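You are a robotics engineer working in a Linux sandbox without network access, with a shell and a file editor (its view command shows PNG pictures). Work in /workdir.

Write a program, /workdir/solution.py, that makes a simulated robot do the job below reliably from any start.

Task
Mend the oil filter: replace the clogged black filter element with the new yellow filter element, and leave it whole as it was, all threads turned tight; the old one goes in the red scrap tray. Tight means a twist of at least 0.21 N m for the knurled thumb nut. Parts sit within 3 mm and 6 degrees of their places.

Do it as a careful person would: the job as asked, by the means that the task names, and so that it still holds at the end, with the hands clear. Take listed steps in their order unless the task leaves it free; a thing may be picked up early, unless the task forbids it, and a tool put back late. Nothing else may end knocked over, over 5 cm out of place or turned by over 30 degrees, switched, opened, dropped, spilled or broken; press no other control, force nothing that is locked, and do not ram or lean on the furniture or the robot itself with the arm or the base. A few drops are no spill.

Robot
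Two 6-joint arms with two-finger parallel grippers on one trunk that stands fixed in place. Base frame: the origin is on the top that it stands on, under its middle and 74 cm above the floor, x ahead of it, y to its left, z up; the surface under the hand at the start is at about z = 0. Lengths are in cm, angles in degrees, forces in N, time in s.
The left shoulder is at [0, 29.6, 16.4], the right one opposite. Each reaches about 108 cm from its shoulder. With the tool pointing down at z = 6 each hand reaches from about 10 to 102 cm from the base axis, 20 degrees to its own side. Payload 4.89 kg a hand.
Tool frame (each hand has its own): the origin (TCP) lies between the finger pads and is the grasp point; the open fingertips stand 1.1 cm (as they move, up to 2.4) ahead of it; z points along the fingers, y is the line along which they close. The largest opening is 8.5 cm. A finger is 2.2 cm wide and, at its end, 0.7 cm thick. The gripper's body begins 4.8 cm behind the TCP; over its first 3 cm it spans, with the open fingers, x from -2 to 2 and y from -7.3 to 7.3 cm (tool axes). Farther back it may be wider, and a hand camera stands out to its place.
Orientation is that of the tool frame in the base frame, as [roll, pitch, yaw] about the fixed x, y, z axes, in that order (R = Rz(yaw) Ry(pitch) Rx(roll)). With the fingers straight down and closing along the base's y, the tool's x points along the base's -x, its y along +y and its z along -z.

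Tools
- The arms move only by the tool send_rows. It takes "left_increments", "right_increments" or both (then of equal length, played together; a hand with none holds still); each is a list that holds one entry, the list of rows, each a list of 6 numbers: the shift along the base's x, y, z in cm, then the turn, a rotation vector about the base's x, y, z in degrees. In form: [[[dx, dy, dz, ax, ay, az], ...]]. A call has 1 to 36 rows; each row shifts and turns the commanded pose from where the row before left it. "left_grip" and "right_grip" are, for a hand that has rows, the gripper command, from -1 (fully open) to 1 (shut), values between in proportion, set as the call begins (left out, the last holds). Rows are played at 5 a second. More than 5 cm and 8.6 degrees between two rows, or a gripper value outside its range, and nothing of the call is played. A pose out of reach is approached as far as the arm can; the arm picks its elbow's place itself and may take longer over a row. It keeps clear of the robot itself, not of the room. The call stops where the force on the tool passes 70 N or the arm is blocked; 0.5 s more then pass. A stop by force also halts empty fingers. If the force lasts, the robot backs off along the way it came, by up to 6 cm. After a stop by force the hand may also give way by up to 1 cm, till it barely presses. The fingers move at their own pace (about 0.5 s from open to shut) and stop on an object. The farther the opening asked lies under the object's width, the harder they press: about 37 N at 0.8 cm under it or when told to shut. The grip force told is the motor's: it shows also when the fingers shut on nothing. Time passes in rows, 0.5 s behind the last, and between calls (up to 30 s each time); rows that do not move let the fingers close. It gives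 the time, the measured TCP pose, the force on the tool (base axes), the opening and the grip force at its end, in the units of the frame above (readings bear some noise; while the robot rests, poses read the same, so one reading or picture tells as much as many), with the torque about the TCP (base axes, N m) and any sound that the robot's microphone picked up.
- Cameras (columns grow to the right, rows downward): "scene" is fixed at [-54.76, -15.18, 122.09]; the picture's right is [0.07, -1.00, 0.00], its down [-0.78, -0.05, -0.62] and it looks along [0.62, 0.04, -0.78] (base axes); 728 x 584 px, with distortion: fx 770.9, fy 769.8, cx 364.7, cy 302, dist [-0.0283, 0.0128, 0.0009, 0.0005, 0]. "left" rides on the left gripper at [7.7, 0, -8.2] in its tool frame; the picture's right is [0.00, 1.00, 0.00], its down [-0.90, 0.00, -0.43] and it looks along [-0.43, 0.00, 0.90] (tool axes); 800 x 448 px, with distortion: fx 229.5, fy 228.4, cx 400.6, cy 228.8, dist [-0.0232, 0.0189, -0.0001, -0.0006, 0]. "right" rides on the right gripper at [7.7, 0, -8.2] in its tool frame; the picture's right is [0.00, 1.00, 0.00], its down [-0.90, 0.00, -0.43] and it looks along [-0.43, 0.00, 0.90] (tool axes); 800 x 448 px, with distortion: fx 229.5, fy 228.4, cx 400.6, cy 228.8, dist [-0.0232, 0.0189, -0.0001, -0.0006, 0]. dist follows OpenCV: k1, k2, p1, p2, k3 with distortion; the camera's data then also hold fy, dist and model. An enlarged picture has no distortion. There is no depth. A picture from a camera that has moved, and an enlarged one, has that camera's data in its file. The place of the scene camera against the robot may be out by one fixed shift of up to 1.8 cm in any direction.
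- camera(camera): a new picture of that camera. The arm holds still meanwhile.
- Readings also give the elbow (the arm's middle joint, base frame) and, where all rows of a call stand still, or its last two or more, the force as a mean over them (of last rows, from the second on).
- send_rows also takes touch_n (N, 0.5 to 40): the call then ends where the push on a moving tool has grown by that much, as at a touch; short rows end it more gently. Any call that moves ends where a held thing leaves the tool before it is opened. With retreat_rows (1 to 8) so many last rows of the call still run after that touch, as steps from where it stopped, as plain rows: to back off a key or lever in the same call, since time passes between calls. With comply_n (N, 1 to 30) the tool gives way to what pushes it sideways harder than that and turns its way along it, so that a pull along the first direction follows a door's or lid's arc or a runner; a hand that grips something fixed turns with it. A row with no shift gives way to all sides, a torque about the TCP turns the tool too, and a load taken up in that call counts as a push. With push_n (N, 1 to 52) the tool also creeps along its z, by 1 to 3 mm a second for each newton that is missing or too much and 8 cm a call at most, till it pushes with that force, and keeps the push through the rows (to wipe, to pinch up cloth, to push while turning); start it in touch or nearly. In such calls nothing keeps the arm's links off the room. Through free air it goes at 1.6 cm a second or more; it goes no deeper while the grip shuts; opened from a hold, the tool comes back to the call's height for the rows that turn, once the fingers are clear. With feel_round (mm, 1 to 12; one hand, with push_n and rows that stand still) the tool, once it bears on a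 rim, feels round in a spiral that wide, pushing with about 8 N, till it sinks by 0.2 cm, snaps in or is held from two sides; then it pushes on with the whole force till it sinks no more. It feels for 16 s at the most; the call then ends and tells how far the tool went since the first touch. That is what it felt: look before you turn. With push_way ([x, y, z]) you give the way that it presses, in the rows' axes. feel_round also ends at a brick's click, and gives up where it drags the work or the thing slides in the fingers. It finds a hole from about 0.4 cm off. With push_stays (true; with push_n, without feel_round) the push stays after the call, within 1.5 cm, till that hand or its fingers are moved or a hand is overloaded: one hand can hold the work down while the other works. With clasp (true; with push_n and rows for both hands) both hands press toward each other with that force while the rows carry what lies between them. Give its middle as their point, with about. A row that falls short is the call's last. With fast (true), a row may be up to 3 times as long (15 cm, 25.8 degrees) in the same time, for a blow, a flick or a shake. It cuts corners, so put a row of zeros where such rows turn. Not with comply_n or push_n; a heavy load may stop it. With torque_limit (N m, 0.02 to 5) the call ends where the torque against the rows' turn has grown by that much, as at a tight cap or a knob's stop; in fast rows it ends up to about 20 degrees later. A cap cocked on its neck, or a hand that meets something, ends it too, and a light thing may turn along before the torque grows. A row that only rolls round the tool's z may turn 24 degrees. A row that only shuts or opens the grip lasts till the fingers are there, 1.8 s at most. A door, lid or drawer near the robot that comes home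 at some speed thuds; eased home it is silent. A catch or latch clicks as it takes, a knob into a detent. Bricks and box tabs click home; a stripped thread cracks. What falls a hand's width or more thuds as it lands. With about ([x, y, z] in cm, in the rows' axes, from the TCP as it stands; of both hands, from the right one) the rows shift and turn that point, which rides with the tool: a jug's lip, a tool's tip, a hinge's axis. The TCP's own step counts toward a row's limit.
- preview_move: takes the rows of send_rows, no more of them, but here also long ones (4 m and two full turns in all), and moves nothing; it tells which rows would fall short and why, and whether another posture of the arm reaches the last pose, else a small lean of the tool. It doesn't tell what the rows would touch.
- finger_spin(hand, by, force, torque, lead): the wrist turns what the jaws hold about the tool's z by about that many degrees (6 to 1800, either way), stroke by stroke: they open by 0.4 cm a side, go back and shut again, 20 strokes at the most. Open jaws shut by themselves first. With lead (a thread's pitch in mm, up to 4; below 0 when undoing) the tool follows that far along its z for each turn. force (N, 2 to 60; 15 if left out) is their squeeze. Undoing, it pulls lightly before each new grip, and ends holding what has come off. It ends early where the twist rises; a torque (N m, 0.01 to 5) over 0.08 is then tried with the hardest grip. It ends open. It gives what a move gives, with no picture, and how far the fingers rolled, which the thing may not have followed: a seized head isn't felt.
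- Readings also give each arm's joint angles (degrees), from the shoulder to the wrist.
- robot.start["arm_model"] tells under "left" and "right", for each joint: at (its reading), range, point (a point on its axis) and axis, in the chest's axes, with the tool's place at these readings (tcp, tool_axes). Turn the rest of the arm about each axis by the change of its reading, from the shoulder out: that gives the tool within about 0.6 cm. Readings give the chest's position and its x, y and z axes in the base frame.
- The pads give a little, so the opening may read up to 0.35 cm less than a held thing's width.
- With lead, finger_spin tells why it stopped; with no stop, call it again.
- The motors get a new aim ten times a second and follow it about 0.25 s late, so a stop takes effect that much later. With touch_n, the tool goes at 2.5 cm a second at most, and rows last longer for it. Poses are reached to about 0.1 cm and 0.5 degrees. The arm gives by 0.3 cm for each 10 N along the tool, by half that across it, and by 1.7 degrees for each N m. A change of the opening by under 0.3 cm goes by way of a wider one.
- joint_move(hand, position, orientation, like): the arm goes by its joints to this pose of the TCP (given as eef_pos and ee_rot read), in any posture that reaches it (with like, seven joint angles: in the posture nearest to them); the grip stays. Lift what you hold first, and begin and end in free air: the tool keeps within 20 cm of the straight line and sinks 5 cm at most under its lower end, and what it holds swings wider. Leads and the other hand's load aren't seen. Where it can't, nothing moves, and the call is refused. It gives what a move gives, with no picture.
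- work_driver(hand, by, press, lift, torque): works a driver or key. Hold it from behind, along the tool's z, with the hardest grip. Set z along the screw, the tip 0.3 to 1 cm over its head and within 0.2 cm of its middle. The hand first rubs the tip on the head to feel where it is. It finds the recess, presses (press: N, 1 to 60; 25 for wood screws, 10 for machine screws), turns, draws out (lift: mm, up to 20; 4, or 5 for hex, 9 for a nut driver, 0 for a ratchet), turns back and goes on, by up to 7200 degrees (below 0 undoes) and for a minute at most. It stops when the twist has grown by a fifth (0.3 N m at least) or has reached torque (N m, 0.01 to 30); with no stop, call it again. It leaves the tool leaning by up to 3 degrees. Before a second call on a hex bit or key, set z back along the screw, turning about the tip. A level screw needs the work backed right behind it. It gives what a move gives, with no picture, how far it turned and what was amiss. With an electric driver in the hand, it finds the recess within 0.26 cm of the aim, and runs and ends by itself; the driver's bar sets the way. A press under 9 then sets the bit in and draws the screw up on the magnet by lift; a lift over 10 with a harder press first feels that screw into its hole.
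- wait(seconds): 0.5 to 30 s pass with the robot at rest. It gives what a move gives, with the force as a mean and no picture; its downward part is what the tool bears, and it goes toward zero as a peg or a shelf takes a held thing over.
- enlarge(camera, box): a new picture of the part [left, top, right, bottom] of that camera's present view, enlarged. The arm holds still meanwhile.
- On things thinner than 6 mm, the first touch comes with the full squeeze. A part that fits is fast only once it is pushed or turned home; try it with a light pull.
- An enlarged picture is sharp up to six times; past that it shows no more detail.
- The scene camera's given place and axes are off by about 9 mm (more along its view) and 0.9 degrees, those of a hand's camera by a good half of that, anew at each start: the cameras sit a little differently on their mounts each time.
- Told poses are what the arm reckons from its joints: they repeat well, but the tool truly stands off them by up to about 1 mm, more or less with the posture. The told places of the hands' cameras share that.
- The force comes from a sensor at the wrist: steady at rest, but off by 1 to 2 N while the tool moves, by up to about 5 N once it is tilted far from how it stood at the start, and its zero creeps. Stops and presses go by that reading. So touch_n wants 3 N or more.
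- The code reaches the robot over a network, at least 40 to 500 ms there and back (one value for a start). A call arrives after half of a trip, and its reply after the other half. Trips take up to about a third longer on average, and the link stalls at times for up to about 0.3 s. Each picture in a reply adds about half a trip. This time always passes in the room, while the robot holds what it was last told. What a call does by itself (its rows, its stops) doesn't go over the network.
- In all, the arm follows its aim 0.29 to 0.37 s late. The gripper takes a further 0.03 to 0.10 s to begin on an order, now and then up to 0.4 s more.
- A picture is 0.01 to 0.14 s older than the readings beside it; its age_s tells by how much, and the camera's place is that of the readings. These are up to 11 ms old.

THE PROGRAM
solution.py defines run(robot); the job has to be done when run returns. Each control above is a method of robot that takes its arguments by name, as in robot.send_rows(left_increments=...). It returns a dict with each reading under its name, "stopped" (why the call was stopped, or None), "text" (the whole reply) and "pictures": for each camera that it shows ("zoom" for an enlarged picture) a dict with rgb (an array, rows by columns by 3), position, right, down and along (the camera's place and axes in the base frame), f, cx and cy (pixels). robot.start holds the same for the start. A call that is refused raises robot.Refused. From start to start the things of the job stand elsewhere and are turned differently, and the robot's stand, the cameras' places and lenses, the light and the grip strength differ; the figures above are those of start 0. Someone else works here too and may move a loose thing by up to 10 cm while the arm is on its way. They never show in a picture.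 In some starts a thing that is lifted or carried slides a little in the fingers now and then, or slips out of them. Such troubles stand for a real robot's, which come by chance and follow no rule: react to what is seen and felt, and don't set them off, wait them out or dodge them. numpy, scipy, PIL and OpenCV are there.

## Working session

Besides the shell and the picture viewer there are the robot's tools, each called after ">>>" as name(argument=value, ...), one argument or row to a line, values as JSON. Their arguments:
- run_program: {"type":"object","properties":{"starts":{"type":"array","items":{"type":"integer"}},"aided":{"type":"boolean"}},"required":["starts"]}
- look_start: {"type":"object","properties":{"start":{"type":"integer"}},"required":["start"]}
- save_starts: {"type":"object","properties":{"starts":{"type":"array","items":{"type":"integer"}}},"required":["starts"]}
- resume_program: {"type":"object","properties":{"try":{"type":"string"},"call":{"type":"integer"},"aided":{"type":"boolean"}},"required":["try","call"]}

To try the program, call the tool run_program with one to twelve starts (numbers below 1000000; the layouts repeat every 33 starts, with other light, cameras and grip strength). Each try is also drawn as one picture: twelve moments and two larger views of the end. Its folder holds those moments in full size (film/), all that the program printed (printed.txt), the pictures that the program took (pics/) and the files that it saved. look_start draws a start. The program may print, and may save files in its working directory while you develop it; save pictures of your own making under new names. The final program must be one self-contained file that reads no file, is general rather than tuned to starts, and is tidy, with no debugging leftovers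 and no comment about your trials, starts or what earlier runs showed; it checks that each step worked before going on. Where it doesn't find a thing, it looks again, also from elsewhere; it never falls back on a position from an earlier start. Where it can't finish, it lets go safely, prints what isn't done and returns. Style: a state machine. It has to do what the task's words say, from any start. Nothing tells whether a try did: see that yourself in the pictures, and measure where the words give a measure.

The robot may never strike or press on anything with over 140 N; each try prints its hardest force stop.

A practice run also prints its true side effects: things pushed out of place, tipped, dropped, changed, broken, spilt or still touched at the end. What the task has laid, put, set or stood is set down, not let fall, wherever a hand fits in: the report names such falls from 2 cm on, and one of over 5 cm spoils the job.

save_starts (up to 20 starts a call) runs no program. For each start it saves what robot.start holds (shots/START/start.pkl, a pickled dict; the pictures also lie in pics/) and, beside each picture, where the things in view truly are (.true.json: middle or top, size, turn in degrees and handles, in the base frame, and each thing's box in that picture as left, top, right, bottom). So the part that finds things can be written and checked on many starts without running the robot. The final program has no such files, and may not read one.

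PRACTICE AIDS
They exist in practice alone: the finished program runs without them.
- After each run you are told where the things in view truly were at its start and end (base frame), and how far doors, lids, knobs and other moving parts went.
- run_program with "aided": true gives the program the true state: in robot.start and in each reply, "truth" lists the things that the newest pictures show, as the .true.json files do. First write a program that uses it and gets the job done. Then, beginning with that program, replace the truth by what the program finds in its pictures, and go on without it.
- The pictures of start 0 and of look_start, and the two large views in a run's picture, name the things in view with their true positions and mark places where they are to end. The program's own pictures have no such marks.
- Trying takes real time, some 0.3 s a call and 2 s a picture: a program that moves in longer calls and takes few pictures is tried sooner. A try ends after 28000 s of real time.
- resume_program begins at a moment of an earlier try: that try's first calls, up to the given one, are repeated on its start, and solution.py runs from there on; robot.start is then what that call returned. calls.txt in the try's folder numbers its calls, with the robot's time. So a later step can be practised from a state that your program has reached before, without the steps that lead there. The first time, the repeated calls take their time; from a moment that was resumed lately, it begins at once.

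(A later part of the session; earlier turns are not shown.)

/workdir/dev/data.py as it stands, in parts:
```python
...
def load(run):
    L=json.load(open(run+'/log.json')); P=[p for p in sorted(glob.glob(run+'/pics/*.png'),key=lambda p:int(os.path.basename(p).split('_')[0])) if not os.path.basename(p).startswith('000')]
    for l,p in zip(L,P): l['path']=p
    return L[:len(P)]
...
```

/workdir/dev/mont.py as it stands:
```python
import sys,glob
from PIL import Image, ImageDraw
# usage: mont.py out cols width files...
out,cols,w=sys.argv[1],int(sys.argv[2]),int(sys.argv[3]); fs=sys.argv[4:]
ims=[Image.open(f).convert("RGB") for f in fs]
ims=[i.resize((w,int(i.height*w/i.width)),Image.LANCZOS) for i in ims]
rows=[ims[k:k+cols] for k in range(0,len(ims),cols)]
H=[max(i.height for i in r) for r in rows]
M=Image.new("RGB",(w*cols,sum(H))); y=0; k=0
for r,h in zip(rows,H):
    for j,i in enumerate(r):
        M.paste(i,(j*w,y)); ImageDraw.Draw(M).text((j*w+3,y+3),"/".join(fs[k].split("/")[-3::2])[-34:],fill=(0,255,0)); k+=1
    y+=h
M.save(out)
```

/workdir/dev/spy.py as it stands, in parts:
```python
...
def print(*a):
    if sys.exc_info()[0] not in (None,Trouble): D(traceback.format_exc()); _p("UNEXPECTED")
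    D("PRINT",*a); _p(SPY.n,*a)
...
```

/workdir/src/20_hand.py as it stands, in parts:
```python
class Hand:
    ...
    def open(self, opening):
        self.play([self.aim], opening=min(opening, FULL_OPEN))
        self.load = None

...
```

>>> run_program(
  starts=[330,331,332,333,334,335,336,337,338,339,340,341],
  aided=false,
)

```text
start 330: the program ran to its end; ended at 647 s after 389 calls; force stops 0; side effects: none; picture: runs/033_start330/film.png
truly, at the start (base frame, cm): yellow filter element middle [28.5, -8.0, 2.9], turned 40.0 degrees; blue filter housing middle [18.4, -9.9, 8.1], turned -45.0 degrees; knurled thumb nut middle [18.4, -9.9, 12.8], turned -45.0 degrees; red scrap tray top [5.9, 17.8, 0.4], turned -41.0 degrees; leaflet middle [43.1, 1.5, 13.3], turned -45.0 degrees
truly, at the end (base frame, cm): yellow filter element middle [18.4, -9.9, 7.1], turned 27.0 degrees; blue filter housing middle [18.4, -9.9, 8.1], turned -42.0 degrees; knurled thumb nut middle [18.4, -9.9, 12.8], turned 2.0 degrees; clogged black filter element middle [6.6, 17.2, 3.3], turned 165.0 degrees; red scrap tray top [5.9, 17.8, 0.4], turned -41.0 degrees
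The thumb nut is tightened with 0.33 N m.
Done: the new element is in, the nut is tight and the old element is in the tray.

start 331: the program ran to its end; ended at 667 s after 356 calls; force stops 0; side effects: none; picture: runs/033_start331/film.png
truly, at the start (base frame, cm): yellow filter element middle [25.8, -25.1, 2.9], turned -117.0 degrees; blue filter housing middle [26.0, -10.0, 8.1], turned -90.0 degrees; knurled thumb nut middle [26.0, -10.0, 12.8], turned -90.0 degrees; red scrap tray top [21.9, 14.4, 0.4], turned -92.0 degrees; leaflet middle [56.1, -12.8, 13.3], turned -84.0 degrees
truly, at the end (base frame, cm): yellow filter element middle [26.0, -10.0, 7.1], turned -117.0 degrees; blue filter housing middle [26.0, -9.9, 8.1], turned -90.0 degrees; knurled thumb nut middle [26.0, -10.0, 12.8], turned -14.0 degrees; clogged black filter element middle [22.5, 14.4, 3.3], turned -45.0 degrees; red scrap tray top [21.9, 14.4, 0.4], turned -92.0 degrees
The thumb nut is tightened with 0.37 N m.
Done: the new element is in, the nut is tight and the old element is in the tray.

start 332: the program ran to its end; ended at 843 s after 377 calls; force stops 0; side effects: none; picture: runs/033_start332/film.png
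truly, at the start (base frame, cm): yellow filter element middle [6.6, -21.1, 2.9], turned 73.0 degrees; blue filter housing middle [11.0, 0.0, 8.1], turned -90.0 degrees; knurled thumb nut middle [11.0, 0.0, 12.8], turned -90.0 degrees; leaflet middle [35.4, -13.0, 13.3], turned -87.0 degrees
truly, at the end (base frame, cm): yellow filter element middle [10.9, 0.0, 7.1], turned 89.0 degrees; blue filter housing middle [11.0, 0.0, 8.1], turned -91.0 degrees; knurled thumb nut middle [11.0, 0.0, 12.8], turned 60.0 degrees; clogged black filter element middle [9.4, 17.1, 3.3], turned -105.0 degrees; red scrap tray top [9.1, 17.5, 0.4], turned -70.0 degrees
The thumb nut is tightened with 0.37 N m.
Done: the new element is in, the nut is tight and the old element is in the tray.

start 333: the program ran to its end; ended at 710 s after 388 calls; force stops 0; side effects: none; picture: runs/033_start333/film.png
truly, at the start (base frame, cm): yellow filter element middle [8.2, -26.9, 2.9], turned -169.0 degrees; blue filter housing middle [16.0, -10.0, 8.1], turned -90.0 degrees; knurled thumb nut middle [16.0, -10.0, 12.8], turned -90.0 degrees; red scrap tray top [13.9, 18.2, 0.4], turned -111.0 degrees; leaflet middle [42.2, -0.8, 13.3], turned -107.0 degrees
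truly, at the end (base frame, cm): yellow filter element middle [16.0, -10.0, 7.1], turned 132.0 degrees; blue filter housing middle [16.0, -9.9, 8.1], turned -60.0 degrees; knurled thumb nut middle [16.0, -10.0, 12.8], turned -69.0 degrees; clogged black filter element middle [14.0, 18.7, 3.3], turned -90.0 degrees; red scrap tray top [13.9, 18.2, 0.4], turned -111.0 degrees
The thumb nut is tightened with 0.40 N m.
Done: the new element is in, the nut is tight and the old element is in the tray.

start 334: the program ran to its end; ended at 844 s after 450 calls; force stops 0; side effects: none; picture: runs/033_start334/film.png
truly, at the start (base frame, cm): yellow filter element middle [3.3, -27.1, 2.9], turned 18.0 degrees; blue filter housing middle [6.0, -10.0, 8.1], turned -90.0 degrees; knurled thumb nut middle [6.0, -10.0, 12.8], turned -90.0 degrees; red scrap tray top [9.2, 18.9, 0.4], turned -69.0 degrees; leaflet middle [34.1, -9.1, 13.3], turned -85.0 degrees
truly, at the end (base frame, cm): yellow filter element middle [6.0, -10.0, 7.1], turned -40.0 degrees; blue filter housing middle [6.0, -10.0, 8.1], turned -42.0 degrees; knurled thumb nut middle [6.0, -10.0, 12.8], turned 59.0 degrees; clogged black filter element middle [9.3, 17.9, 3.3], turned -81.0 degrees; red scrap tray top [9.2, 18.9, 0.4], turned -69.0 degrees
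Trouble: the new element is not where it was.
Trouble: the right arm stopped: stopped in row 5 (right hand): the held thing left the tool; the commanded pose is now the measured one.
The thumb nut is tightened with 0.33 N m.
Done: the new element is in, the nut is tight and the old element is in the tray.

start 335: the program ran to its end; ended at 715 s after 403 calls; force stops 0; side effects: none; picture: runs/033_start335/film.png
truly, at the start (base frame, cm): yellow filter element middle [13.0, -27.8, 2.9], turned 74.0 degrees; blue filter housing middle [11.0, -10.0, 8.1], turned -90.0 degrees; knurled thumb nut middle [11.0, -10.0, 12.8], turned -90.0 degrees; red scrap tray top [22.4, 8.4, 0.4], turned -112.0 degrees; leaflet middle [44.4, -9.0, 13.3], turned -89.0 degrees; red scrap tray middle [22.4, 8.4, 1.4], turned -112.0 degrees
truly, at the end (base frame, cm): yellow filter element middle [11.0, -10.0, 7.1], turned 74.0 degrees; blue filter housing middle [11.0, -10.0, 8.1], turned 76.0 degrees; knurled thumb nut middle [11.0, -10.0, 12.8], turned -106.0 degrees; clogged black filter element middle [22.5, 8.8, 3.3], turned -75.0 degrees; red scrap tray top [22.4, 8.4, 0.4], turned -112.0 degrees
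Trouble: the right arm stopped: stopped in row 3 (right hand): the held thing left the tool; the commanded pose is now the measured one.
Trouble: the old element did not come up: stopped in row 10 (right hand): the held thing left the tool; the commanded pose is now the measured one.
The thumb nut is tightened with 0.33 N m.
Done: the new element is in, the nut is tight and the old element is in the tray.

start 336: the program ran to its end; ended at 641 s after 346 calls; force stops 0; side effects: none; picture: runs/033_start336/film.png
truly, at the start (base frame, cm): yellow filter element middle [41.6, -9.0, 2.9], turned -91.0 degrees; blue filter housing middle [26.0, -10.0, 8.1], turned -90.0 degrees; knurled thumb nut middle [26.0, -10.0, 12.8], turned -90.0 degrees; red scrap tray top [32.6, 15.4, 0.4], turned -59.0 degrees; leaflet middle [57.0, -12.7, 13.3], turned -88.0 degrees; red scrap tray middle [32.6, 15.4, 1.4], turned -59.0 degrees
truly, at the end (base frame, cm): yellow filter element middle [26.1, -10.0, 7.1], turned -91.0 degrees; blue filter housing middle [26.0, -10.0, 8.1], turned -75.0 degrees; knurled thumb nut middle [26.0, -10.0, 12.8], turned -62.0 degrees; clogged black filter element middle [32.4, 14.8, 3.3], turned -75.0 degrees; red scrap tray top [32.6, 15.4, 0.4], turned -59.0 degrees
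The thumb nut is tightened with 0.44 N m.
Done: the new element is in, the nut is tight and the old element is in the tray.

start 337: the program ran to its end; ended at 578 s after 347 calls; force stops 0; side effects: none; picture: runs/033_start337/film.png
truly, at the start (base frame, cm): yellow filter element middle [28.1, -15.5, 2.9], turned 151.0 degrees; blue filter housing middle [16.0, -10.0, 8.1], turned -90.0 degrees; knurled thumb nut middle [16.0, -10.0, 12.8], turned -90.0 degrees; red scrap tray top [7.9, 18.4, 0.4], turned -56.0 degrees; leaflet middle [45.4, -20.6, 13.3], turned -83.0 degrees
truly, at the end (base frame, cm): yellow filter element middle [16.0, -9.9, 7.1], turned 151.0 degrees; blue filter housing middle [16.0, -10.0, 8.1], turned -90.0 degrees; knurled thumb nut middle [16.0, -10.0, 12.8], turned -168.0 degrees; clogged black filter element middle [8.3, 18.9, 3.3], turned 105.0 degrees; red scrap tray top [7.9, 18.4, 0.4], turned -56.0 degrees
The thumb nut is tightened with 0.36 N m.
Done: the new element is in, the nut is tight and the old element is in the tray.

start 338: the program ran to its end; ended at 667 s after 348 calls; force stops 0; side effects: none; picture: runs/033_start338/film.png
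truly, at the start (base frame, cm): yellow filter element middle [25.9, -18.3, 2.9], turned 22.0 degrees; blue filter housing middle [31.0, -5.0, 8.1], turned -90.0 degrees; knurled thumb nut middle [31.0, -5.0, 12.8], turned -90.0 degrees; red scrap tray top [28.8, 14.6, 0.4], turned -89.0 degrees; leaflet middle [57.1, -18.3, 13.3], turned -90.0 degrees
truly, at the end (base frame, cm): yellow filter element middle [31.0, -5.0, 7.1], turned 22.0 degrees; blue filter housing middle [31.0, -5.0, 8.1], turned -92.0 degrees; knurled thumb nut middle [31.0, -5.0, 12.8], turned 119.0 degrees; clogged black filter element middle [28.1, 14.5, 3.3], turned -45.0 degrees; red scrap tray top [28.8, 14.6, 0.4], turned -89.0 degrees
The thumb nut is tightened with 0.34 N m.
Done: the new element is in, the nut is tight and the old element is in the tray.

start 339: the program ran to its end; ended at 755 s after 405 calls; force stops 0; side effects: none; picture: runs/033_start339/film.png
truly, at the start (base frame, cm): yellow filter element middle [26.4, -14.2, 2.9], turned -95.0 degrees; blue filter housing middle [16.0, -10.0, 8.1], turned -90.0 degrees; knurled thumb nut middle [16.0, -10.0, 12.8], turned -90.0 degrees; red scrap tray top [20.3, 11.9, 0.4], turned -72.0 degrees; leaflet middle [45.4, -14.0, 13.3], turned -103.0 degrees
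truly, at the end (base frame, cm): yellow filter element middle [16.1, -10.0, 7.1], turned -92.0 degrees; blue filter housing middle [16.0, -9.9, 8.1], turned -90.0 degrees; knurled thumb nut middle [16.0, -10.0, 12.8], turned 54.0 degrees; clogged black filter element middle [21.2, 12.0, 3.3], turned -90.0 degrees; red scrap tray top [20.3, 11.9, 0.4], turned -72.0 degrees
Trouble: the thumb nut is not where it was.
The thumb nut is tightened with 0.33 N m.
Done: the new element is in, the nut is tight and the old element is in the tray.

start 340: the program ran to its end; ended at 748 s after 431 calls; force stops 0; side effects: none; picture: runs/033_start340/film.png
truly, at the start (base frame, cm): yellow filter element middle [20.8, -22.8, 2.9], turned 86.0 degrees; blue filter housing middle [31.0, -5.0, 8.1], turned -90.0 degrees; knurled thumb nut middle [31.0, -5.0, 12.8], turned -90.0 degrees; red scrap tray top [40.7, 20.2, 0.4], turned -57.0 degrees; leaflet middle [58.6, -16.0, 13.3], turned -104.0 degrees; red scrap tray middle [40.7, 20.2, 1.4], turned -57.0 degrees
truly, at the end (base frame, cm): yellow filter element middle [31.0, -5.0, 7.1], turned 97.0 degrees; blue filter housing middle [31.0, -4.9, 8.1], turned -32.0 degrees; knurled thumb nut middle [31.0, -5.0, 12.8], turned -8.0 degrees; clogged black filter element middle [41.5, 19.9, 3.3], turned -75.0 degrees; red scrap tray top [40.7, 20.2, 0.4], turned -57.0 degrees
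Trouble: the left arm stopped: stopped in row 5 (left hand): the held thing left the tool; the commanded pose is now the measured one.
Trouble: the right arm stopped: stopped in row 7 (right hand): the held thing left the tool; the commanded pose is now the measured one.
The thumb nut is tightened with 0.41 N m.
Done: the new element is in, the nut is tight and the old element is in the tray.

start 341: the program ran to its end; ended at 754 s after 428 calls; force stops 0; side effects: none; picture: runs/033_start341/film.png
truly, at the start (base frame, cm): yellow filter element middle [10.4, -20.3, 2.9], turned 106.0 degrees; blue filter housing middle [21.0, -5.0, 8.1], turned -90.0 degrees; knurled thumb nut middle [21.0, -5.0, 12.8], turned -90.0 degrees; red scrap tray top [15.4, 19.4, 0.4], turned -130.0 degrees; leaflet middle [45.8, -9.7, 13.3], turned -109.0 degrees
truly, at the end (base frame, cm): blue filter housing middle [21.0, -4.9, 8.1], turned -111.0 degrees; knurled thumb nut middle [21.0, -5.0, 12.8], turned -78.0 degrees; clogged black filter element middle [15.2, 19.8, 3.3], turned 30.0 degrees; red scrap tray top [15.4, 19.4, 0.4], turned -130.0 degrees
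Trouble: the right arm stopped: stopped in row 6 (right hand): the held thing left the tool; the commanded pose is now the measured one.
The thumb nut is tightened with 0.41 N m.
Done: the new element is in, the nut is tight and the old element is in the tray.
```

```bash
cd /workdir; rm -f dev/a.png; python3 dev/mont.py dev/a.png 6 320 $(ls runs/033_start341/pics/*zoom.png | tail -24); ls -la dev/a.png
```

```text
-rw-r--r-- 1 agent agent 1814411 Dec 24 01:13 dev/a.png
```

>>> run_program(
  starts=[342,343,344,345,346,347,348,349,350,365,367,368],
  aided=false,
)

```text
start 342: the program ran to its end; ended at 798 s after 387 calls; force stops 0; side effects: none; picture: runs/034_start342/film.png
truly, at the start (base frame, cm): yellow filter element middle [2.4, -29.0, 2.9], turned -13.0 degrees; blue filter housing middle [6.0, -10.0, 8.1], turned -90.0 degrees; knurled thumb nut middle [6.0, -10.0, 12.8], turned -90.0 degrees; red scrap tray top [13.0, 15.8, 0.4], turned -127.0 degrees; leaflet middle [36.0, -20.5, 13.3], turned -72.0 degrees
truly, at the end (base frame, cm): yellow filter element middle [6.0, -10.0, 7.1], turned 13.0 degrees; blue filter housing middle [6.0, -10.0, 8.1], turned -76.0 degrees; knurled thumb nut middle [6.0, -10.0, 12.8], turned 63.0 degrees; clogged black filter element middle [11.9, 15.2, 3.3], turned -90.0 degrees; red scrap tray top [13.0, 15.8, 0.4], turned -127.0 degrees
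Trouble: the new element does not lie as it seemed from afar.
Trouble: the left arm stopped: stopped in row 3 (left hand): the held thing left the tool; the commanded pose is now the measured one.
The thumb nut is tightened with 0.33 N m.
Done: the new element is in, the nut is tight and the old element is in the tray.

start 343: the program ran to its end; ended at 661 s after 403 calls; force stops 0; side effects: none; picture: runs/034_start343/film.png
truly, at the start (base frame, cm): yellow filter element middle [37.8, -8.0, 2.9], turned -17.0 degrees; blue filter housing middle [26.0, -10.0, 8.1], turned -90.0 degrees; knurled thumb nut middle [26.0, -10.0, 12.8], turned -90.0 degrees; red scrap tray top [37.2, 12.3, 0.4], turned -107.0 degrees; leaflet middle [59.6, -20.2, 13.3], turned -87.0 degrees; red scrap tray middle [37.2, 12.3, 1.4], turned -107.0 degrees
truly, at the end (base frame, cm): yellow filter element middle [26.1, -10.0, 7.1], turned 1.0 degrees; blue filter housing middle [26.1, -10.0, 8.1], turned -75.0 degrees; knurled thumb nut middle [26.0, -10.0, 12.8], turned 137.0 degrees; clogged black filter element middle [37.3, 11.3, 3.3], turned -60.0 degrees; red scrap tray top [37.2, 12.3, 0.4], turned -107.0 degrees
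Trouble: the right arm stopped: stopped in row 1 (right hand): the held thing left the tool; the commanded pose is now the measured one.
Trouble: the right arm stopped: stopped in row 5 (right hand): the held thing left the tool; the commanded pose is now the measured one.
The thumb nut is tightened with 0.36 N m.
Done: the new element is in, the nut is tight and the old element is in the tray.

start 344: the program ran to its end; ended at 706 s after 405 calls; force stops 0; side effects: none; picture: runs/034_start344/film.png
truly, at the start (base frame, cm): yellow filter element middle [14.1, -19.1, 2.9], turned -166.0 degrees; blue filter housing middle [11.0, -5.0, 8.1], turned -90.0 degrees; knurled thumb nut middle [11.0, -5.0, 12.8], turned -90.0 degrees; red scrap tray top [5.5, 23.6, 0.4], turned -80.0 degrees; leaflet middle [38.0, -4.7, 13.3], turned -88.0 degrees
truly, at the end (base frame, cm): yellow filter element middle [11.0, -5.0, 7.1], turned -180.0 degrees; blue filter housing middle [11.0, -5.0, 8.1], turned -90.0 degrees; knurled thumb nut middle [11.0, -5.0, 12.8], turned 68.0 degrees; clogged black filter element middle [4.6, 24.3, 3.3], turned -30.0 degrees; red scrap tray top [5.5, 23.6, 0.4], turned -80.0 degrees
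Trouble: the new element is not where it was.
The thumb nut is tightened with 0.35 N m.
Done: the new element is in, the nut is tight and the old element is in the tray.

start 345: the program ran to its end; ended at 682 s after 381 calls; force stops 0; side effects: none; picture: runs/034_start345/film.png
truly, at the start (base frame, cm): yellow filter element middle [20.7, -28.2, 2.9], turned 146.0 degrees; blue filter housing middle [16.0, -5.0, 8.1], turned -90.0 degrees; knurled thumb nut middle [16.0, -5.0, 12.8], turned -90.0 degrees; red scrap tray top [15.1, 15.2, 0.4], turned -60.0 degrees; leaflet middle [40.6, 8.2, 13.3], turned -103.0 degrees
truly, at the end (base frame, cm): yellow filter element middle [16.0, -5.0, 7.1], turned 146.0 degrees; blue filter housing middle [15.9, -5.0, 8.1], turned -90.0 degrees; knurled thumb nut middle [16.0, -5.0, 12.8], turned 70.0 degrees; clogged black filter element middle [15.5, 15.3, 3.3], turned -75.0 degrees; red scrap tray top [15.1, 15.2, 0.4], turned -60.0 degrees
The thumb nut is tightened with 0.37 N m.
Done: the new element is in, the nut is tight and the old element is in the tray.

start 346: the program ran to its end; ended at 673 s after 383 calls; force stops 0; side effects: none; picture: runs/034_start346/film.png
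truly, at the start (base frame, cm): yellow filter element middle [11.4, -28.5, 2.9], turned 55.0 degrees; blue filter housing middle [16.0, -10.0, 8.1], turned -90.0 degrees; knurled thumb nut middle [16.0, -10.0, 12.8], turned -90.0 degrees; red scrap tray top [21.9, 14.8, 0.4], turned -122.0 degrees; leaflet middle [45.8, 3.2, 13.3], turned -98.0 degrees
truly, at the end (base frame, cm): yellow filter element middle [16.0, -9.9, 7.1], turned 60.0 degrees; blue filter housing middle [16.0, -10.0, 8.1], turned -138.0 degrees; knurled thumb nut middle [16.0, -10.0, 12.8], turned -127.0 degrees; clogged black filter element middle [21.4, 15.3, 3.3], turned -45.0 degrees; red scrap tray top [21.9, 14.8, 0.4], turned -122.0 degrees
The thumb nut is tightened with 0.34 N m.
Done: the new element is in, the nut is tight and the old element is in the tray.

start 347: the program ran to its end; ended at 189 s after 117 calls; force stops 0; side effects: none; picture: runs/034_start347/film.png
truly, at the start (base frame, cm): yellow filter element middle [-0.3, -30.4, 2.9], turned -120.0 degrees; blue filter housing middle [6.0, -10.0, 8.1], turned -90.0 degrees; knurled thumb nut middle [6.0, -10.0, 12.8], turned -90.0 degrees; leaflet middle [37.1, -14.9, 13.3], turned -91.0 degrees
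truly, at the end (base frame, cm): yellow filter element middle [6.9, -24.2, 2.9], turned -121.0 degrees; blue filter housing middle [6.0, -10.0, 8.1], turned -90.0 degrees; knurled thumb nut middle [6.0, -10.0, 12.8], turned -90.0 degrees; leaflet middle [37.1, -14.9, 13.3], turned -91.0 degrees
Trouble: the new element is not where it was.
Trouble: the right arm stopped: it fell short.
Trouble: row 1 steps farther than a row can; nothing moved.
Trouble: row 1 steps farther than a row can; nothing moved.
Trouble: row 1 steps farther than a row can; nothing moved.
Trouble: row 1 steps farther than a row can; nothing moved.
Trouble: row 1 steps farther than a row can; nothing moved.
Trouble: the left arm stopped: it fell short.
Trouble: the left arm stopped: it fell short.
Trouble: row 1 steps farther than a row can; nothing moved.
Trouble: the left arm stopped: it fell short.
Trouble: row 1 steps farther than a row can; nothing moved.
Trouble: row 1 steps farther than a row can; nothing moved.
Trouble: row 1 steps farther than a row can; nothing moved.
Not done: stopped at the step 'get element ready'.
The thumb nut is on the filter.
The housing is on the filter.
The old element is on the filter.
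The new element is on the table.

start 348: the program ran to its end; ended at 808 s after 388 calls; force stops 0; side effects: none; picture: runs/034_start348/film.png
truly, at the start (base frame, cm): yellow filter element middle [25.7, -31.4, 2.9], turned -155.0 degrees; blue filter housing middle [31.0, -5.0, 8.1], turned -90.0 degrees; knurled thumb nut middle [31.0, -5.0, 12.8], turned -90.0 degrees; red scrap tray top [35.6, 18.7, 0.4], turned -63.0 degrees; leaflet middle [61.5, -6.8, 13.3], turned -76.0 degrees; red scrap tray middle [35.6, 18.7, 1.4], turned -63.0 degrees
truly, at the end (base frame, cm): yellow filter element middle [31.0, -5.0, 7.1], turned -167.0 degrees; blue filter housing middle [31.0, -5.1, 8.1], turned -92.0 degrees; knurled thumb nut middle [31.0, -5.0, 12.8], turned 68.0 degrees; clogged black filter element middle [35.6, 18.3, 3.3], turned -75.0 degrees; red scrap tray top [35.6, 18.7, 0.4], turned -63.0 degrees
The thumb nut is tightened with 0.45 N m.
Done: the new element is in, the nut is tight and the old element is in the tray.

start 349: the program ran to its end; ended at 860 s after 389 calls; force stops 0; side effects: none; picture: runs/034_start349/film.png
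truly, at the start (base frame, cm): yellow filter element middle [21.0, -32.4, 2.9], turned -147.0 degrees; blue filter housing middle [31.0, -5.0, 8.1], turned -90.0 degrees; knurled thumb nut middle [31.0, -5.0, 12.8], turned -90.0 degrees; red scrap tray top [27.7, 13.5, 0.4], turned -81.0 degrees; leaflet middle [62.9, 6.1, 13.3], turned -81.0 degrees
truly, at the end (base frame, cm): yellow filter element middle [31.0, -5.1, 7.1], turned -149.0 degrees; blue filter housing middle [31.0, -5.0, 8.1], turned -91.0 degrees; knurled thumb nut middle [31.0, -5.0, 12.8], turned 141.0 degrees; clogged black filter element middle [26.8, 13.5, 3.3], turned -90.0 degrees; red scrap tray top [27.7, 13.5, 0.4], turned -81.0 degrees
The thumb nut is tightened with 0.39 N m.
Done: the new element is in, the nut is tight and the old element is in the tray.

start 350: the program ran to its end; ended at 741 s after 394 calls; force stops 0; side effects: none; picture: runs/034_start350/film.png
truly, at the start (base frame, cm): yellow filter element middle [2.6, -21.9, 2.9], turned 121.0 degrees; blue filter housing middle [16.0, -10.0, 8.1], turned -90.0 degrees; knurled thumb nut middle [16.0, -10.0, 12.8], turned -90.0 degrees; leaflet middle [47.4, -10.3, 13.3], turned -94.0 degrees
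truly, at the end (base frame, cm): yellow filter element middle [16.0, -9.9, 7.1], turned 120.0 degrees; blue filter housing middle [16.0, -10.1, 8.1], turned -89.0 degrees; knurled thumb nut middle [16.0, -10.0, 12.8], turned -64.0 degrees; clogged black filter element middle [8.1, 21.6, 3.3], turned 75.0 degrees; red scrap tray top [8.0, 20.9, 0.4], turned -87.0 degrees
Trouble: the new element did not come down on its place.
The thumb nut is tightened with 0.36 N m.
Done: the new element is in, the nut is tight and the old element is in the tray.

start 365: the program ran to its end; ended at 767 s after 407 calls; force stops 0; side effects: none; picture: runs/034_start365/film.png
truly, at the start (base frame, cm): yellow filter element middle [6.6, -21.1, 2.9], turned 73.0 degrees; blue filter housing middle [11.0, 0.0, 8.1], turned -90.0 degrees; knurled thumb nut middle [11.0, 0.0, 12.8], turned -90.0 degrees; red scrap tray top [9.1, 17.5, 0.4], turned -70.0 degrees; leaflet middle [35.4, -13.0, 13.3], turned -87.0 degrees
truly, at the end (base frame, cm): yellow filter element middle [11.0, 0.0, 7.1], turned 103.0 degrees; blue filter housing middle [11.0, 0.0, 8.1], turned -79.0 degrees; knurled thumb nut middle [11.0, 0.0, 12.8], turned -2.0 degrees; clogged black filter element middle [9.2, 18.5, 3.3], turned -142.0 degrees; red scrap tray top [9.1, 17.5, 0.4], turned -70.0 degrees
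The thumb nut is tightened with 0.44 N m.
Done: the new element is in, the nut is tight and the old element is in the tray.

start 367: the program ran to its end; ended at 739 s after 400 calls; force stops 0; side effects: none; picture: runs/034_start367/film.png
truly, at the start (base frame, cm): yellow filter element middle [3.3, -27.1, 2.9], turned 18.0 degrees; blue filter housing middle [6.0, -10.0, 8.1], turned -90.0 degrees; knurled thumb nut middle [6.0, -10.0, 12.8], turned -90.0 degrees; red scrap tray top [9.2, 18.9, 0.4], turned -69.0 degrees; leaflet middle [34.1, -9.1, 13.3], turned -85.0 degrees
truly, at the end (base frame, cm): yellow filter element middle [6.1, -10.0, 7.1], turned -1.0 degrees; blue filter housing middle [6.0, -10.0, 8.1], turned -94.0 degrees; knurled thumb nut middle [6.0, -10.0, 12.8], turned -73.0 degrees; clogged black filter element middle [9.2, 18.6, 3.3], turned -90.0 degrees; red scrap tray top [9.2, 18.9, 0.4], turned -69.0 degrees
The thumb nut is tightened with 0.34 N m.
Done: the new element is in, the nut is tight and the old element is in the tray.

start 368: the program ran to its end; ended at 587 s after 303 calls; force stops 0; side effects: none; picture: runs/034_start368/film.png
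truly, at the start (base frame, cm): yellow filter element middle [13.0, -27.8, 2.9], turned 74.0 degrees; blue filter housing middle [11.0, -10.0, 8.1], turned -90.0 degrees; knurled thumb nut middle [11.0, -10.0, 12.8], turned -90.0 degrees; red scrap tray top [22.4, 8.4, 0.4], turned -112.0 degrees; leaflet middle [44.4, -9.0, 13.3], turned -89.0 degrees
truly, at the end (base frame, cm): yellow filter element middle [21.9, -22.0, 2.9], turned 75.0 degrees; blue filter housing middle [11.0, -10.0, 8.1], turned -90.0 degrees; knurled thumb nut middle [-1.0, -4.5, 0.9], turned 163.0 degrees; red scrap tray top [22.4, 8.4, 0.4], turned -112.0 degrees; red scrap tray middle [22.4, 8.4, 1.4], turned -112.0 degrees; leaflet middle [44.4, -9.0, 13.3], turned -89.0 degrees
Trouble: the thumb nut did not come up: stopped in row 5 (right hand): the held thing left the tool; the commanded pose is now the measured one.
Trouble: the fingers met something on the way to the thumb nut.
Trouble: the fingers met something on the way to the thumb nut.
Trouble: the fingers met something on the way to the thumb nut.
Trouble: the left arm stopped: stopped in row 6 (left hand): the held thing left the tool; the commanded pose is now the measured one.
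Trouble: the right arm stopped: it fell short.
Trouble: row 1 steps farther than a row can; nothing moved.
Trouble: row 1 steps farther than a row can; nothing moved.
Trouble: row 1 steps farther than a row can; nothing moved.
Trouble: row 1 steps farther than a row can; nothing moved.
Trouble: row 1 steps farther than a row can; nothing moved.
Trouble: row 1 steps farther than a row can; nothing moved.
Trouble: row 1 steps farther than a row can; nothing moved.
Trouble: row 1 steps farther than a row can; nothing moved.
Not done: stopped at the step 'remove nut'.
The thumb nut is not found.
The housing is on the filter.
The old element is on the filter.
The new element is on the table.
```

```bash
cd /workdir; tail -48 runs/034_start347/calls.txt | cut -c1-420
```

```text
61 98.6 s send_rows
62 99.6 s send_rows
63 102.6 s send_rows
64 103.6 s send_rows
65 105.5 s send_rows
66 105.6 s enlarge
67 106.8 s send_rows
68 110.0 s send_rows
69 111.9 s send_rows
70 112.0 s enlarge
71 113.7 s send_rows
72 114.9 s send_rows
73 122.7 s send_rows
74 127.4 s send_rows
75 133.5 s send_rows
76 135.6 s send_rows
77 141.2 s send_rows
78 142.4 s send_rows
79 146.9 s send_rows
80 147.1 s enlarge
81 148.6 s wait
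82 153.1 s send_rows
83 153.2 s camera
84 153.8 s enlarge
85 156.9 s send_rows
86 157.0 s enlarge
87 158.5 s send_rows
88 161.6 s send_rows
89 162.7 s wait
90 163.8 s wait
91 165.4 s wait
92 167.0 s wait
93 168.6 s wait
94 170.3 s wait
95 171.9 s wait
96 173.3 s send_rows
97 174.5 s wait
98 175.6 s wait
99 177.1 s send_rows
100 178.2 s wait
101 179.3 s wait
102 180.9 s wait
103 182.3 s send_rows
104 183.4 s wait
105 184.5 s wait
106 186.2 s wait
107 187.8 s wait
108 189.4 s wait
```

View /workdir/dev/a.png

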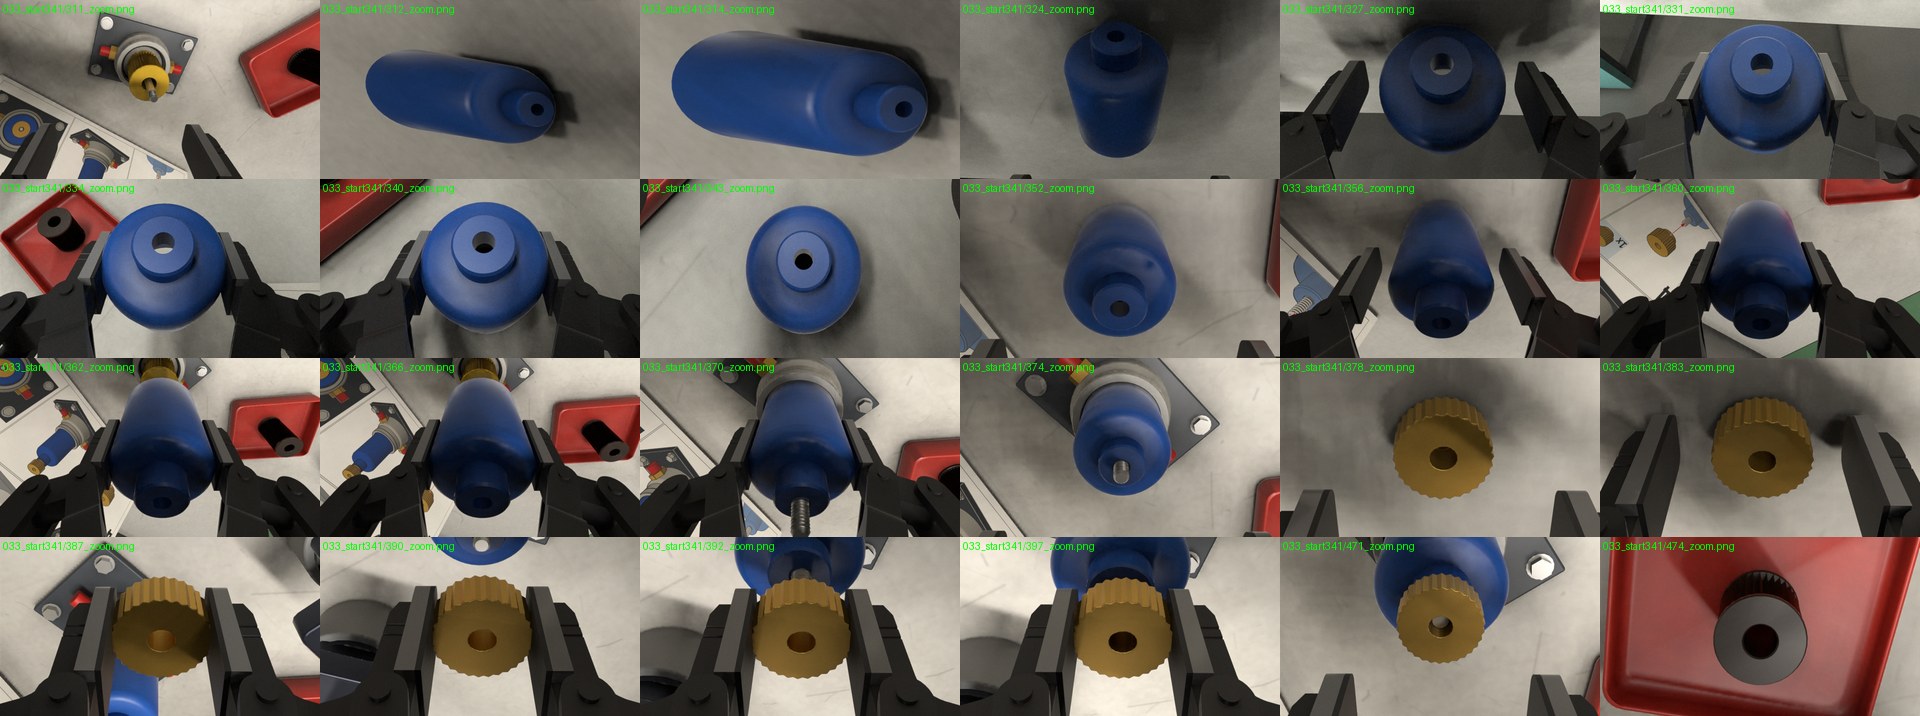

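View /workdir/runs/034_start347/film.png

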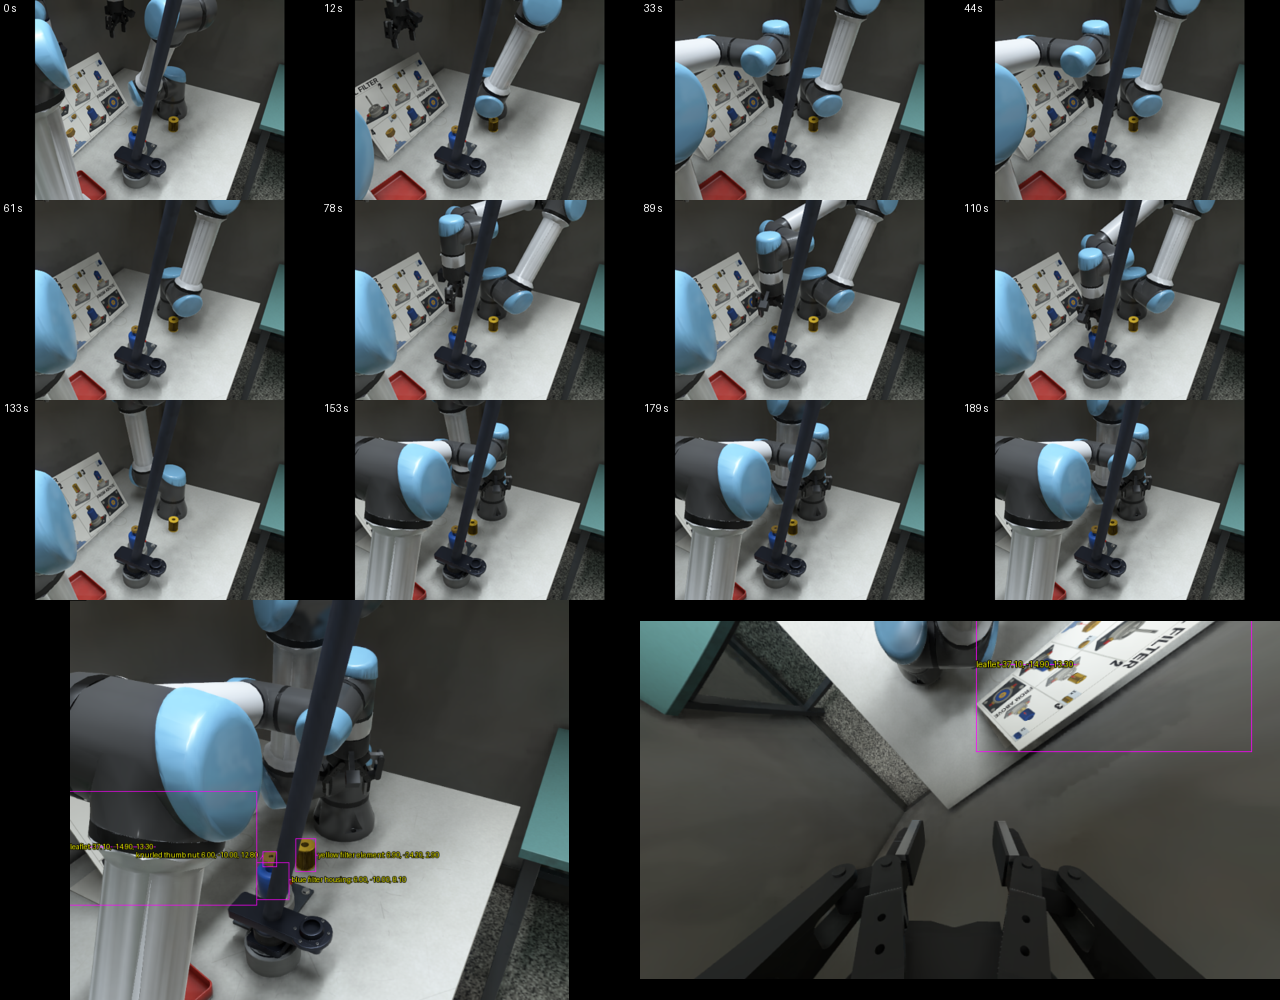

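View /workdir/runs/034_start368/film.png

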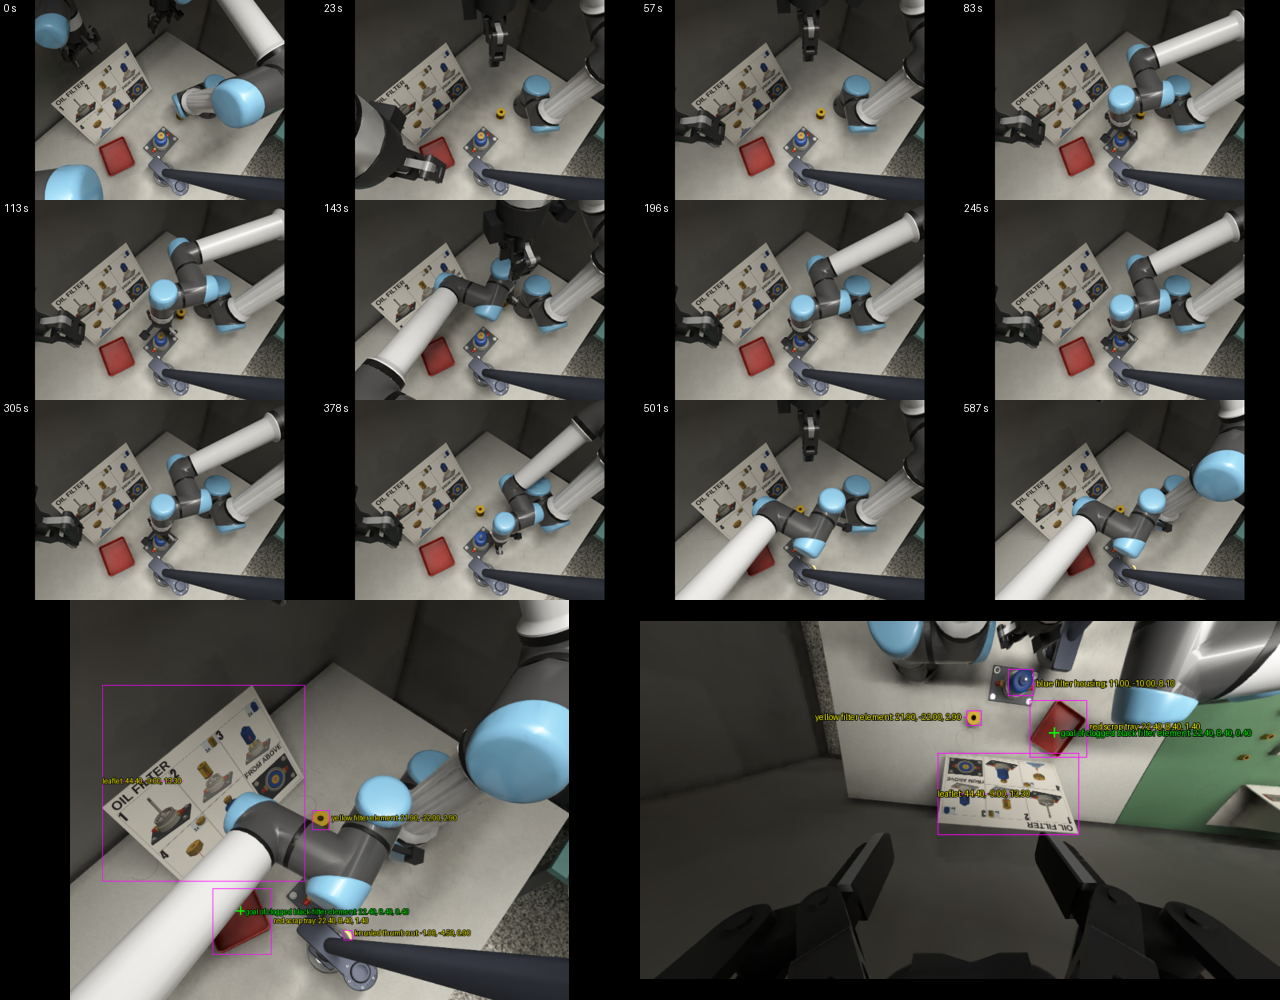

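```bash
cd /workdir; ls runs/034_start368/pics/*.png | tail -42 | xargs -n1 basename | tr '\n' ' '; python3 - <<'E'
import json,glob
import numpy as np
np.set_printoptions(precision=1,suppress=True)
for f in sorted(glob.glob('/workdir/runs/034_start368/pics/*.json'))[-42:]:
    d=json.load(open(f)); print(f[-16:], np.array(d['position']), np.array(d['along']).round(2))
E
rm -f dev/a.png; python3 dev/mont.py dev/a.png 6 330 $(ls runs/034_start368/pics/*.png | tail -42); ls -la dev/a.png
```

```text
246_right.png 247_zoom.png 248_zoom.png 250_zoom.png 256_zoom.png 261_right.png 262_zoom.png 263_zoom.png 266_zoom.png 276_right.png 277_zoom.png 278_zoom.png 280_zoom.png 290_zoom.png 294_zoom.png 300_left.png 301_zoom.png 302_zoom.png 307_left.png 308_zoom.png 309_zoom.png 312_left.png 313_zoom.png 314_zoom.png 318_left.png 319_zoom.png 320_zoom.png 323_left.png 324_zoom.png 325_zoom.png 328_left.png 329_zoom.png 330_zoom.png 334_left.png 335_zoom.png 336_zoom.png 339_left.png 340_zoom.png 341_zoom.png 344_left.png 345_zoom.png 346_zoom.png s/246_right.json [ -0.9 -20.   27.8] [ 0.3  0.3 -0.9]
cs/247_zoom.json [ -0.9 -20.   27.8] [ 0.3  0.3 -0.9]
cs/248_zoom.json [ -0.9 -20.   27.8] [ 0.3  0.3 -0.9]
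cs/250_zoom.json [ -0.9 -24.1  27.8] [ 0.3  0.3 -0.9]
cs/256_zoom.json [ -2.1 -18.4  14.6] [ 0.4  0.2 -0.9]
s/261_right.json [ -2.1 -18.5  27.9] [ 0.4  0.2 -0.9]
cs/262_zoom.json [ -2.1 -18.5  27.9] [ 0.4  0.2 -0.9]
cs/263_zoom.json [ -2.1 -18.5  27.9] [ 0.4  0.2 -0.9]
cs/266_zoom.json [ -2.  -22.5  27.9] [ 0.4  0.2 -0.9]
s/276_right.json [ -2.5 -22.9  27.8] [ 0.3  0.3 -0.9]
cs/277_zoom.json [ -2.5 -22.9  27.8] [ 0.3  0.3 -0.9]
cs/278_zoom.json [ -2.5 -22.9  27.8] [ 0.3  0.3 -0.9]
cs/280_zoom.json [ -2.5 -26.9  27.8] [ 0.3  0.3 -0.9]
cs/290_zoom.json [ -2.  -19.1  14.5] [ 0.4  0.2 -0.9]
cs/294_zoom.json [ -2.  -19.3  11. ] [ 0.4  0.2 -0.9]
cs/300_left.json [ -2.1 -19.1  27.9] [ 0.4  0.2 -0.9]
cs/301_zoom.json [ -2.1 -19.1  27.9] [ 0.4  0.2 -0.9]
cs/302_zoom.json [ -2.1 -19.1  27.9] [ 0.4  0.2 -0.9]
cs/307_left.json [ -2.1 -19.1  27.9] [ 0.4  0.2 -0.9]
cs/308_zoom.json [ -2.1 -19.1  27.9] [ 0.4  0.2 -0.9]
cs/309_zoom.json [ -2.1 -19.1  27.9] [ 0.4  0.2 -0.9]
cs/312_left.json [ -2.1 -19.1  27.9] [ 0.4  0.2 -0.9]
cs/313_zoom.json [ -2.1 -19.1  27.9] [ 0.4  0.2 -0.9]
cs/314_zoom.json [ -2.1 -19.1  27.9] [ 0.4  0.2 -0.9]
cs/318_left.json [ -2.1 -19.1  27.9] [ 0.4  0.2 -0.9]
cs/319_zoom.json [ -2.1 -19.1  27.9] [ 0.4  0.2 -0.9]
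cs/320_zoom.json [ -2.1 -19.1  27.9] [ 0.4  0.2 -0.9]
cs/323_left.json [ -2.1 -19.1  27.9] [ 0.4  0.2 -0.9]
cs/324_zoom.json [ -2.1 -19.1  27.9] [ 0.4  0.2 -0.9]
cs/325_zoom.json [ -2.1 -19.1  27.9] [ 0.4  0.2 -0.9]
cs/328_left.json [ -2.1 -19.1  27.9] [ 0.4  0.2 -0.9]
cs/329_zoom.json [ -2.1 -19.1  27.9] [ 0.4  0.2 -0.9]
cs/330_zoom.json [ -2.1 -19.1  27.9] [ 0.4  0.2 -0.9]
cs/334_left.json [ -2.1 -19.1  27.9] [ 0.4  0.2 -0.9]
cs/335_zoom.json [ -2.1 -19.1  27.9] [ 0.4  0.2 -0.9]
cs/336_zoom.json [ -2.1 -19.1  27.9] [ 0.4  0.2 -0.9]
cs/339_left.json [ -2.1 -19.1  27.9] [ 0.4  0.2 -0.9]
cs/340_zoom.json [ -2.1 -19.1  27.9] [ 0.4  0.2 -0.9]
cs/341_zoom.json [ -2.1 -19.1  27.9] [ 0.4  0.2 -0.9]
cs/344_left.json [ -2.1 -19.1  27.9] [ 0.4  0.2 -0.9]
cs/345_zoom.json [ -2.1 -19.1  27.9] [ 0.4  0.2 -0.9]
cs/346_zoom.json [ -2.1 -19.1  27.9] [ 0.4  0.2 -0.9]
-rw-r--r-- 1 agent agent 3552827 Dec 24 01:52 dev/a.png
```

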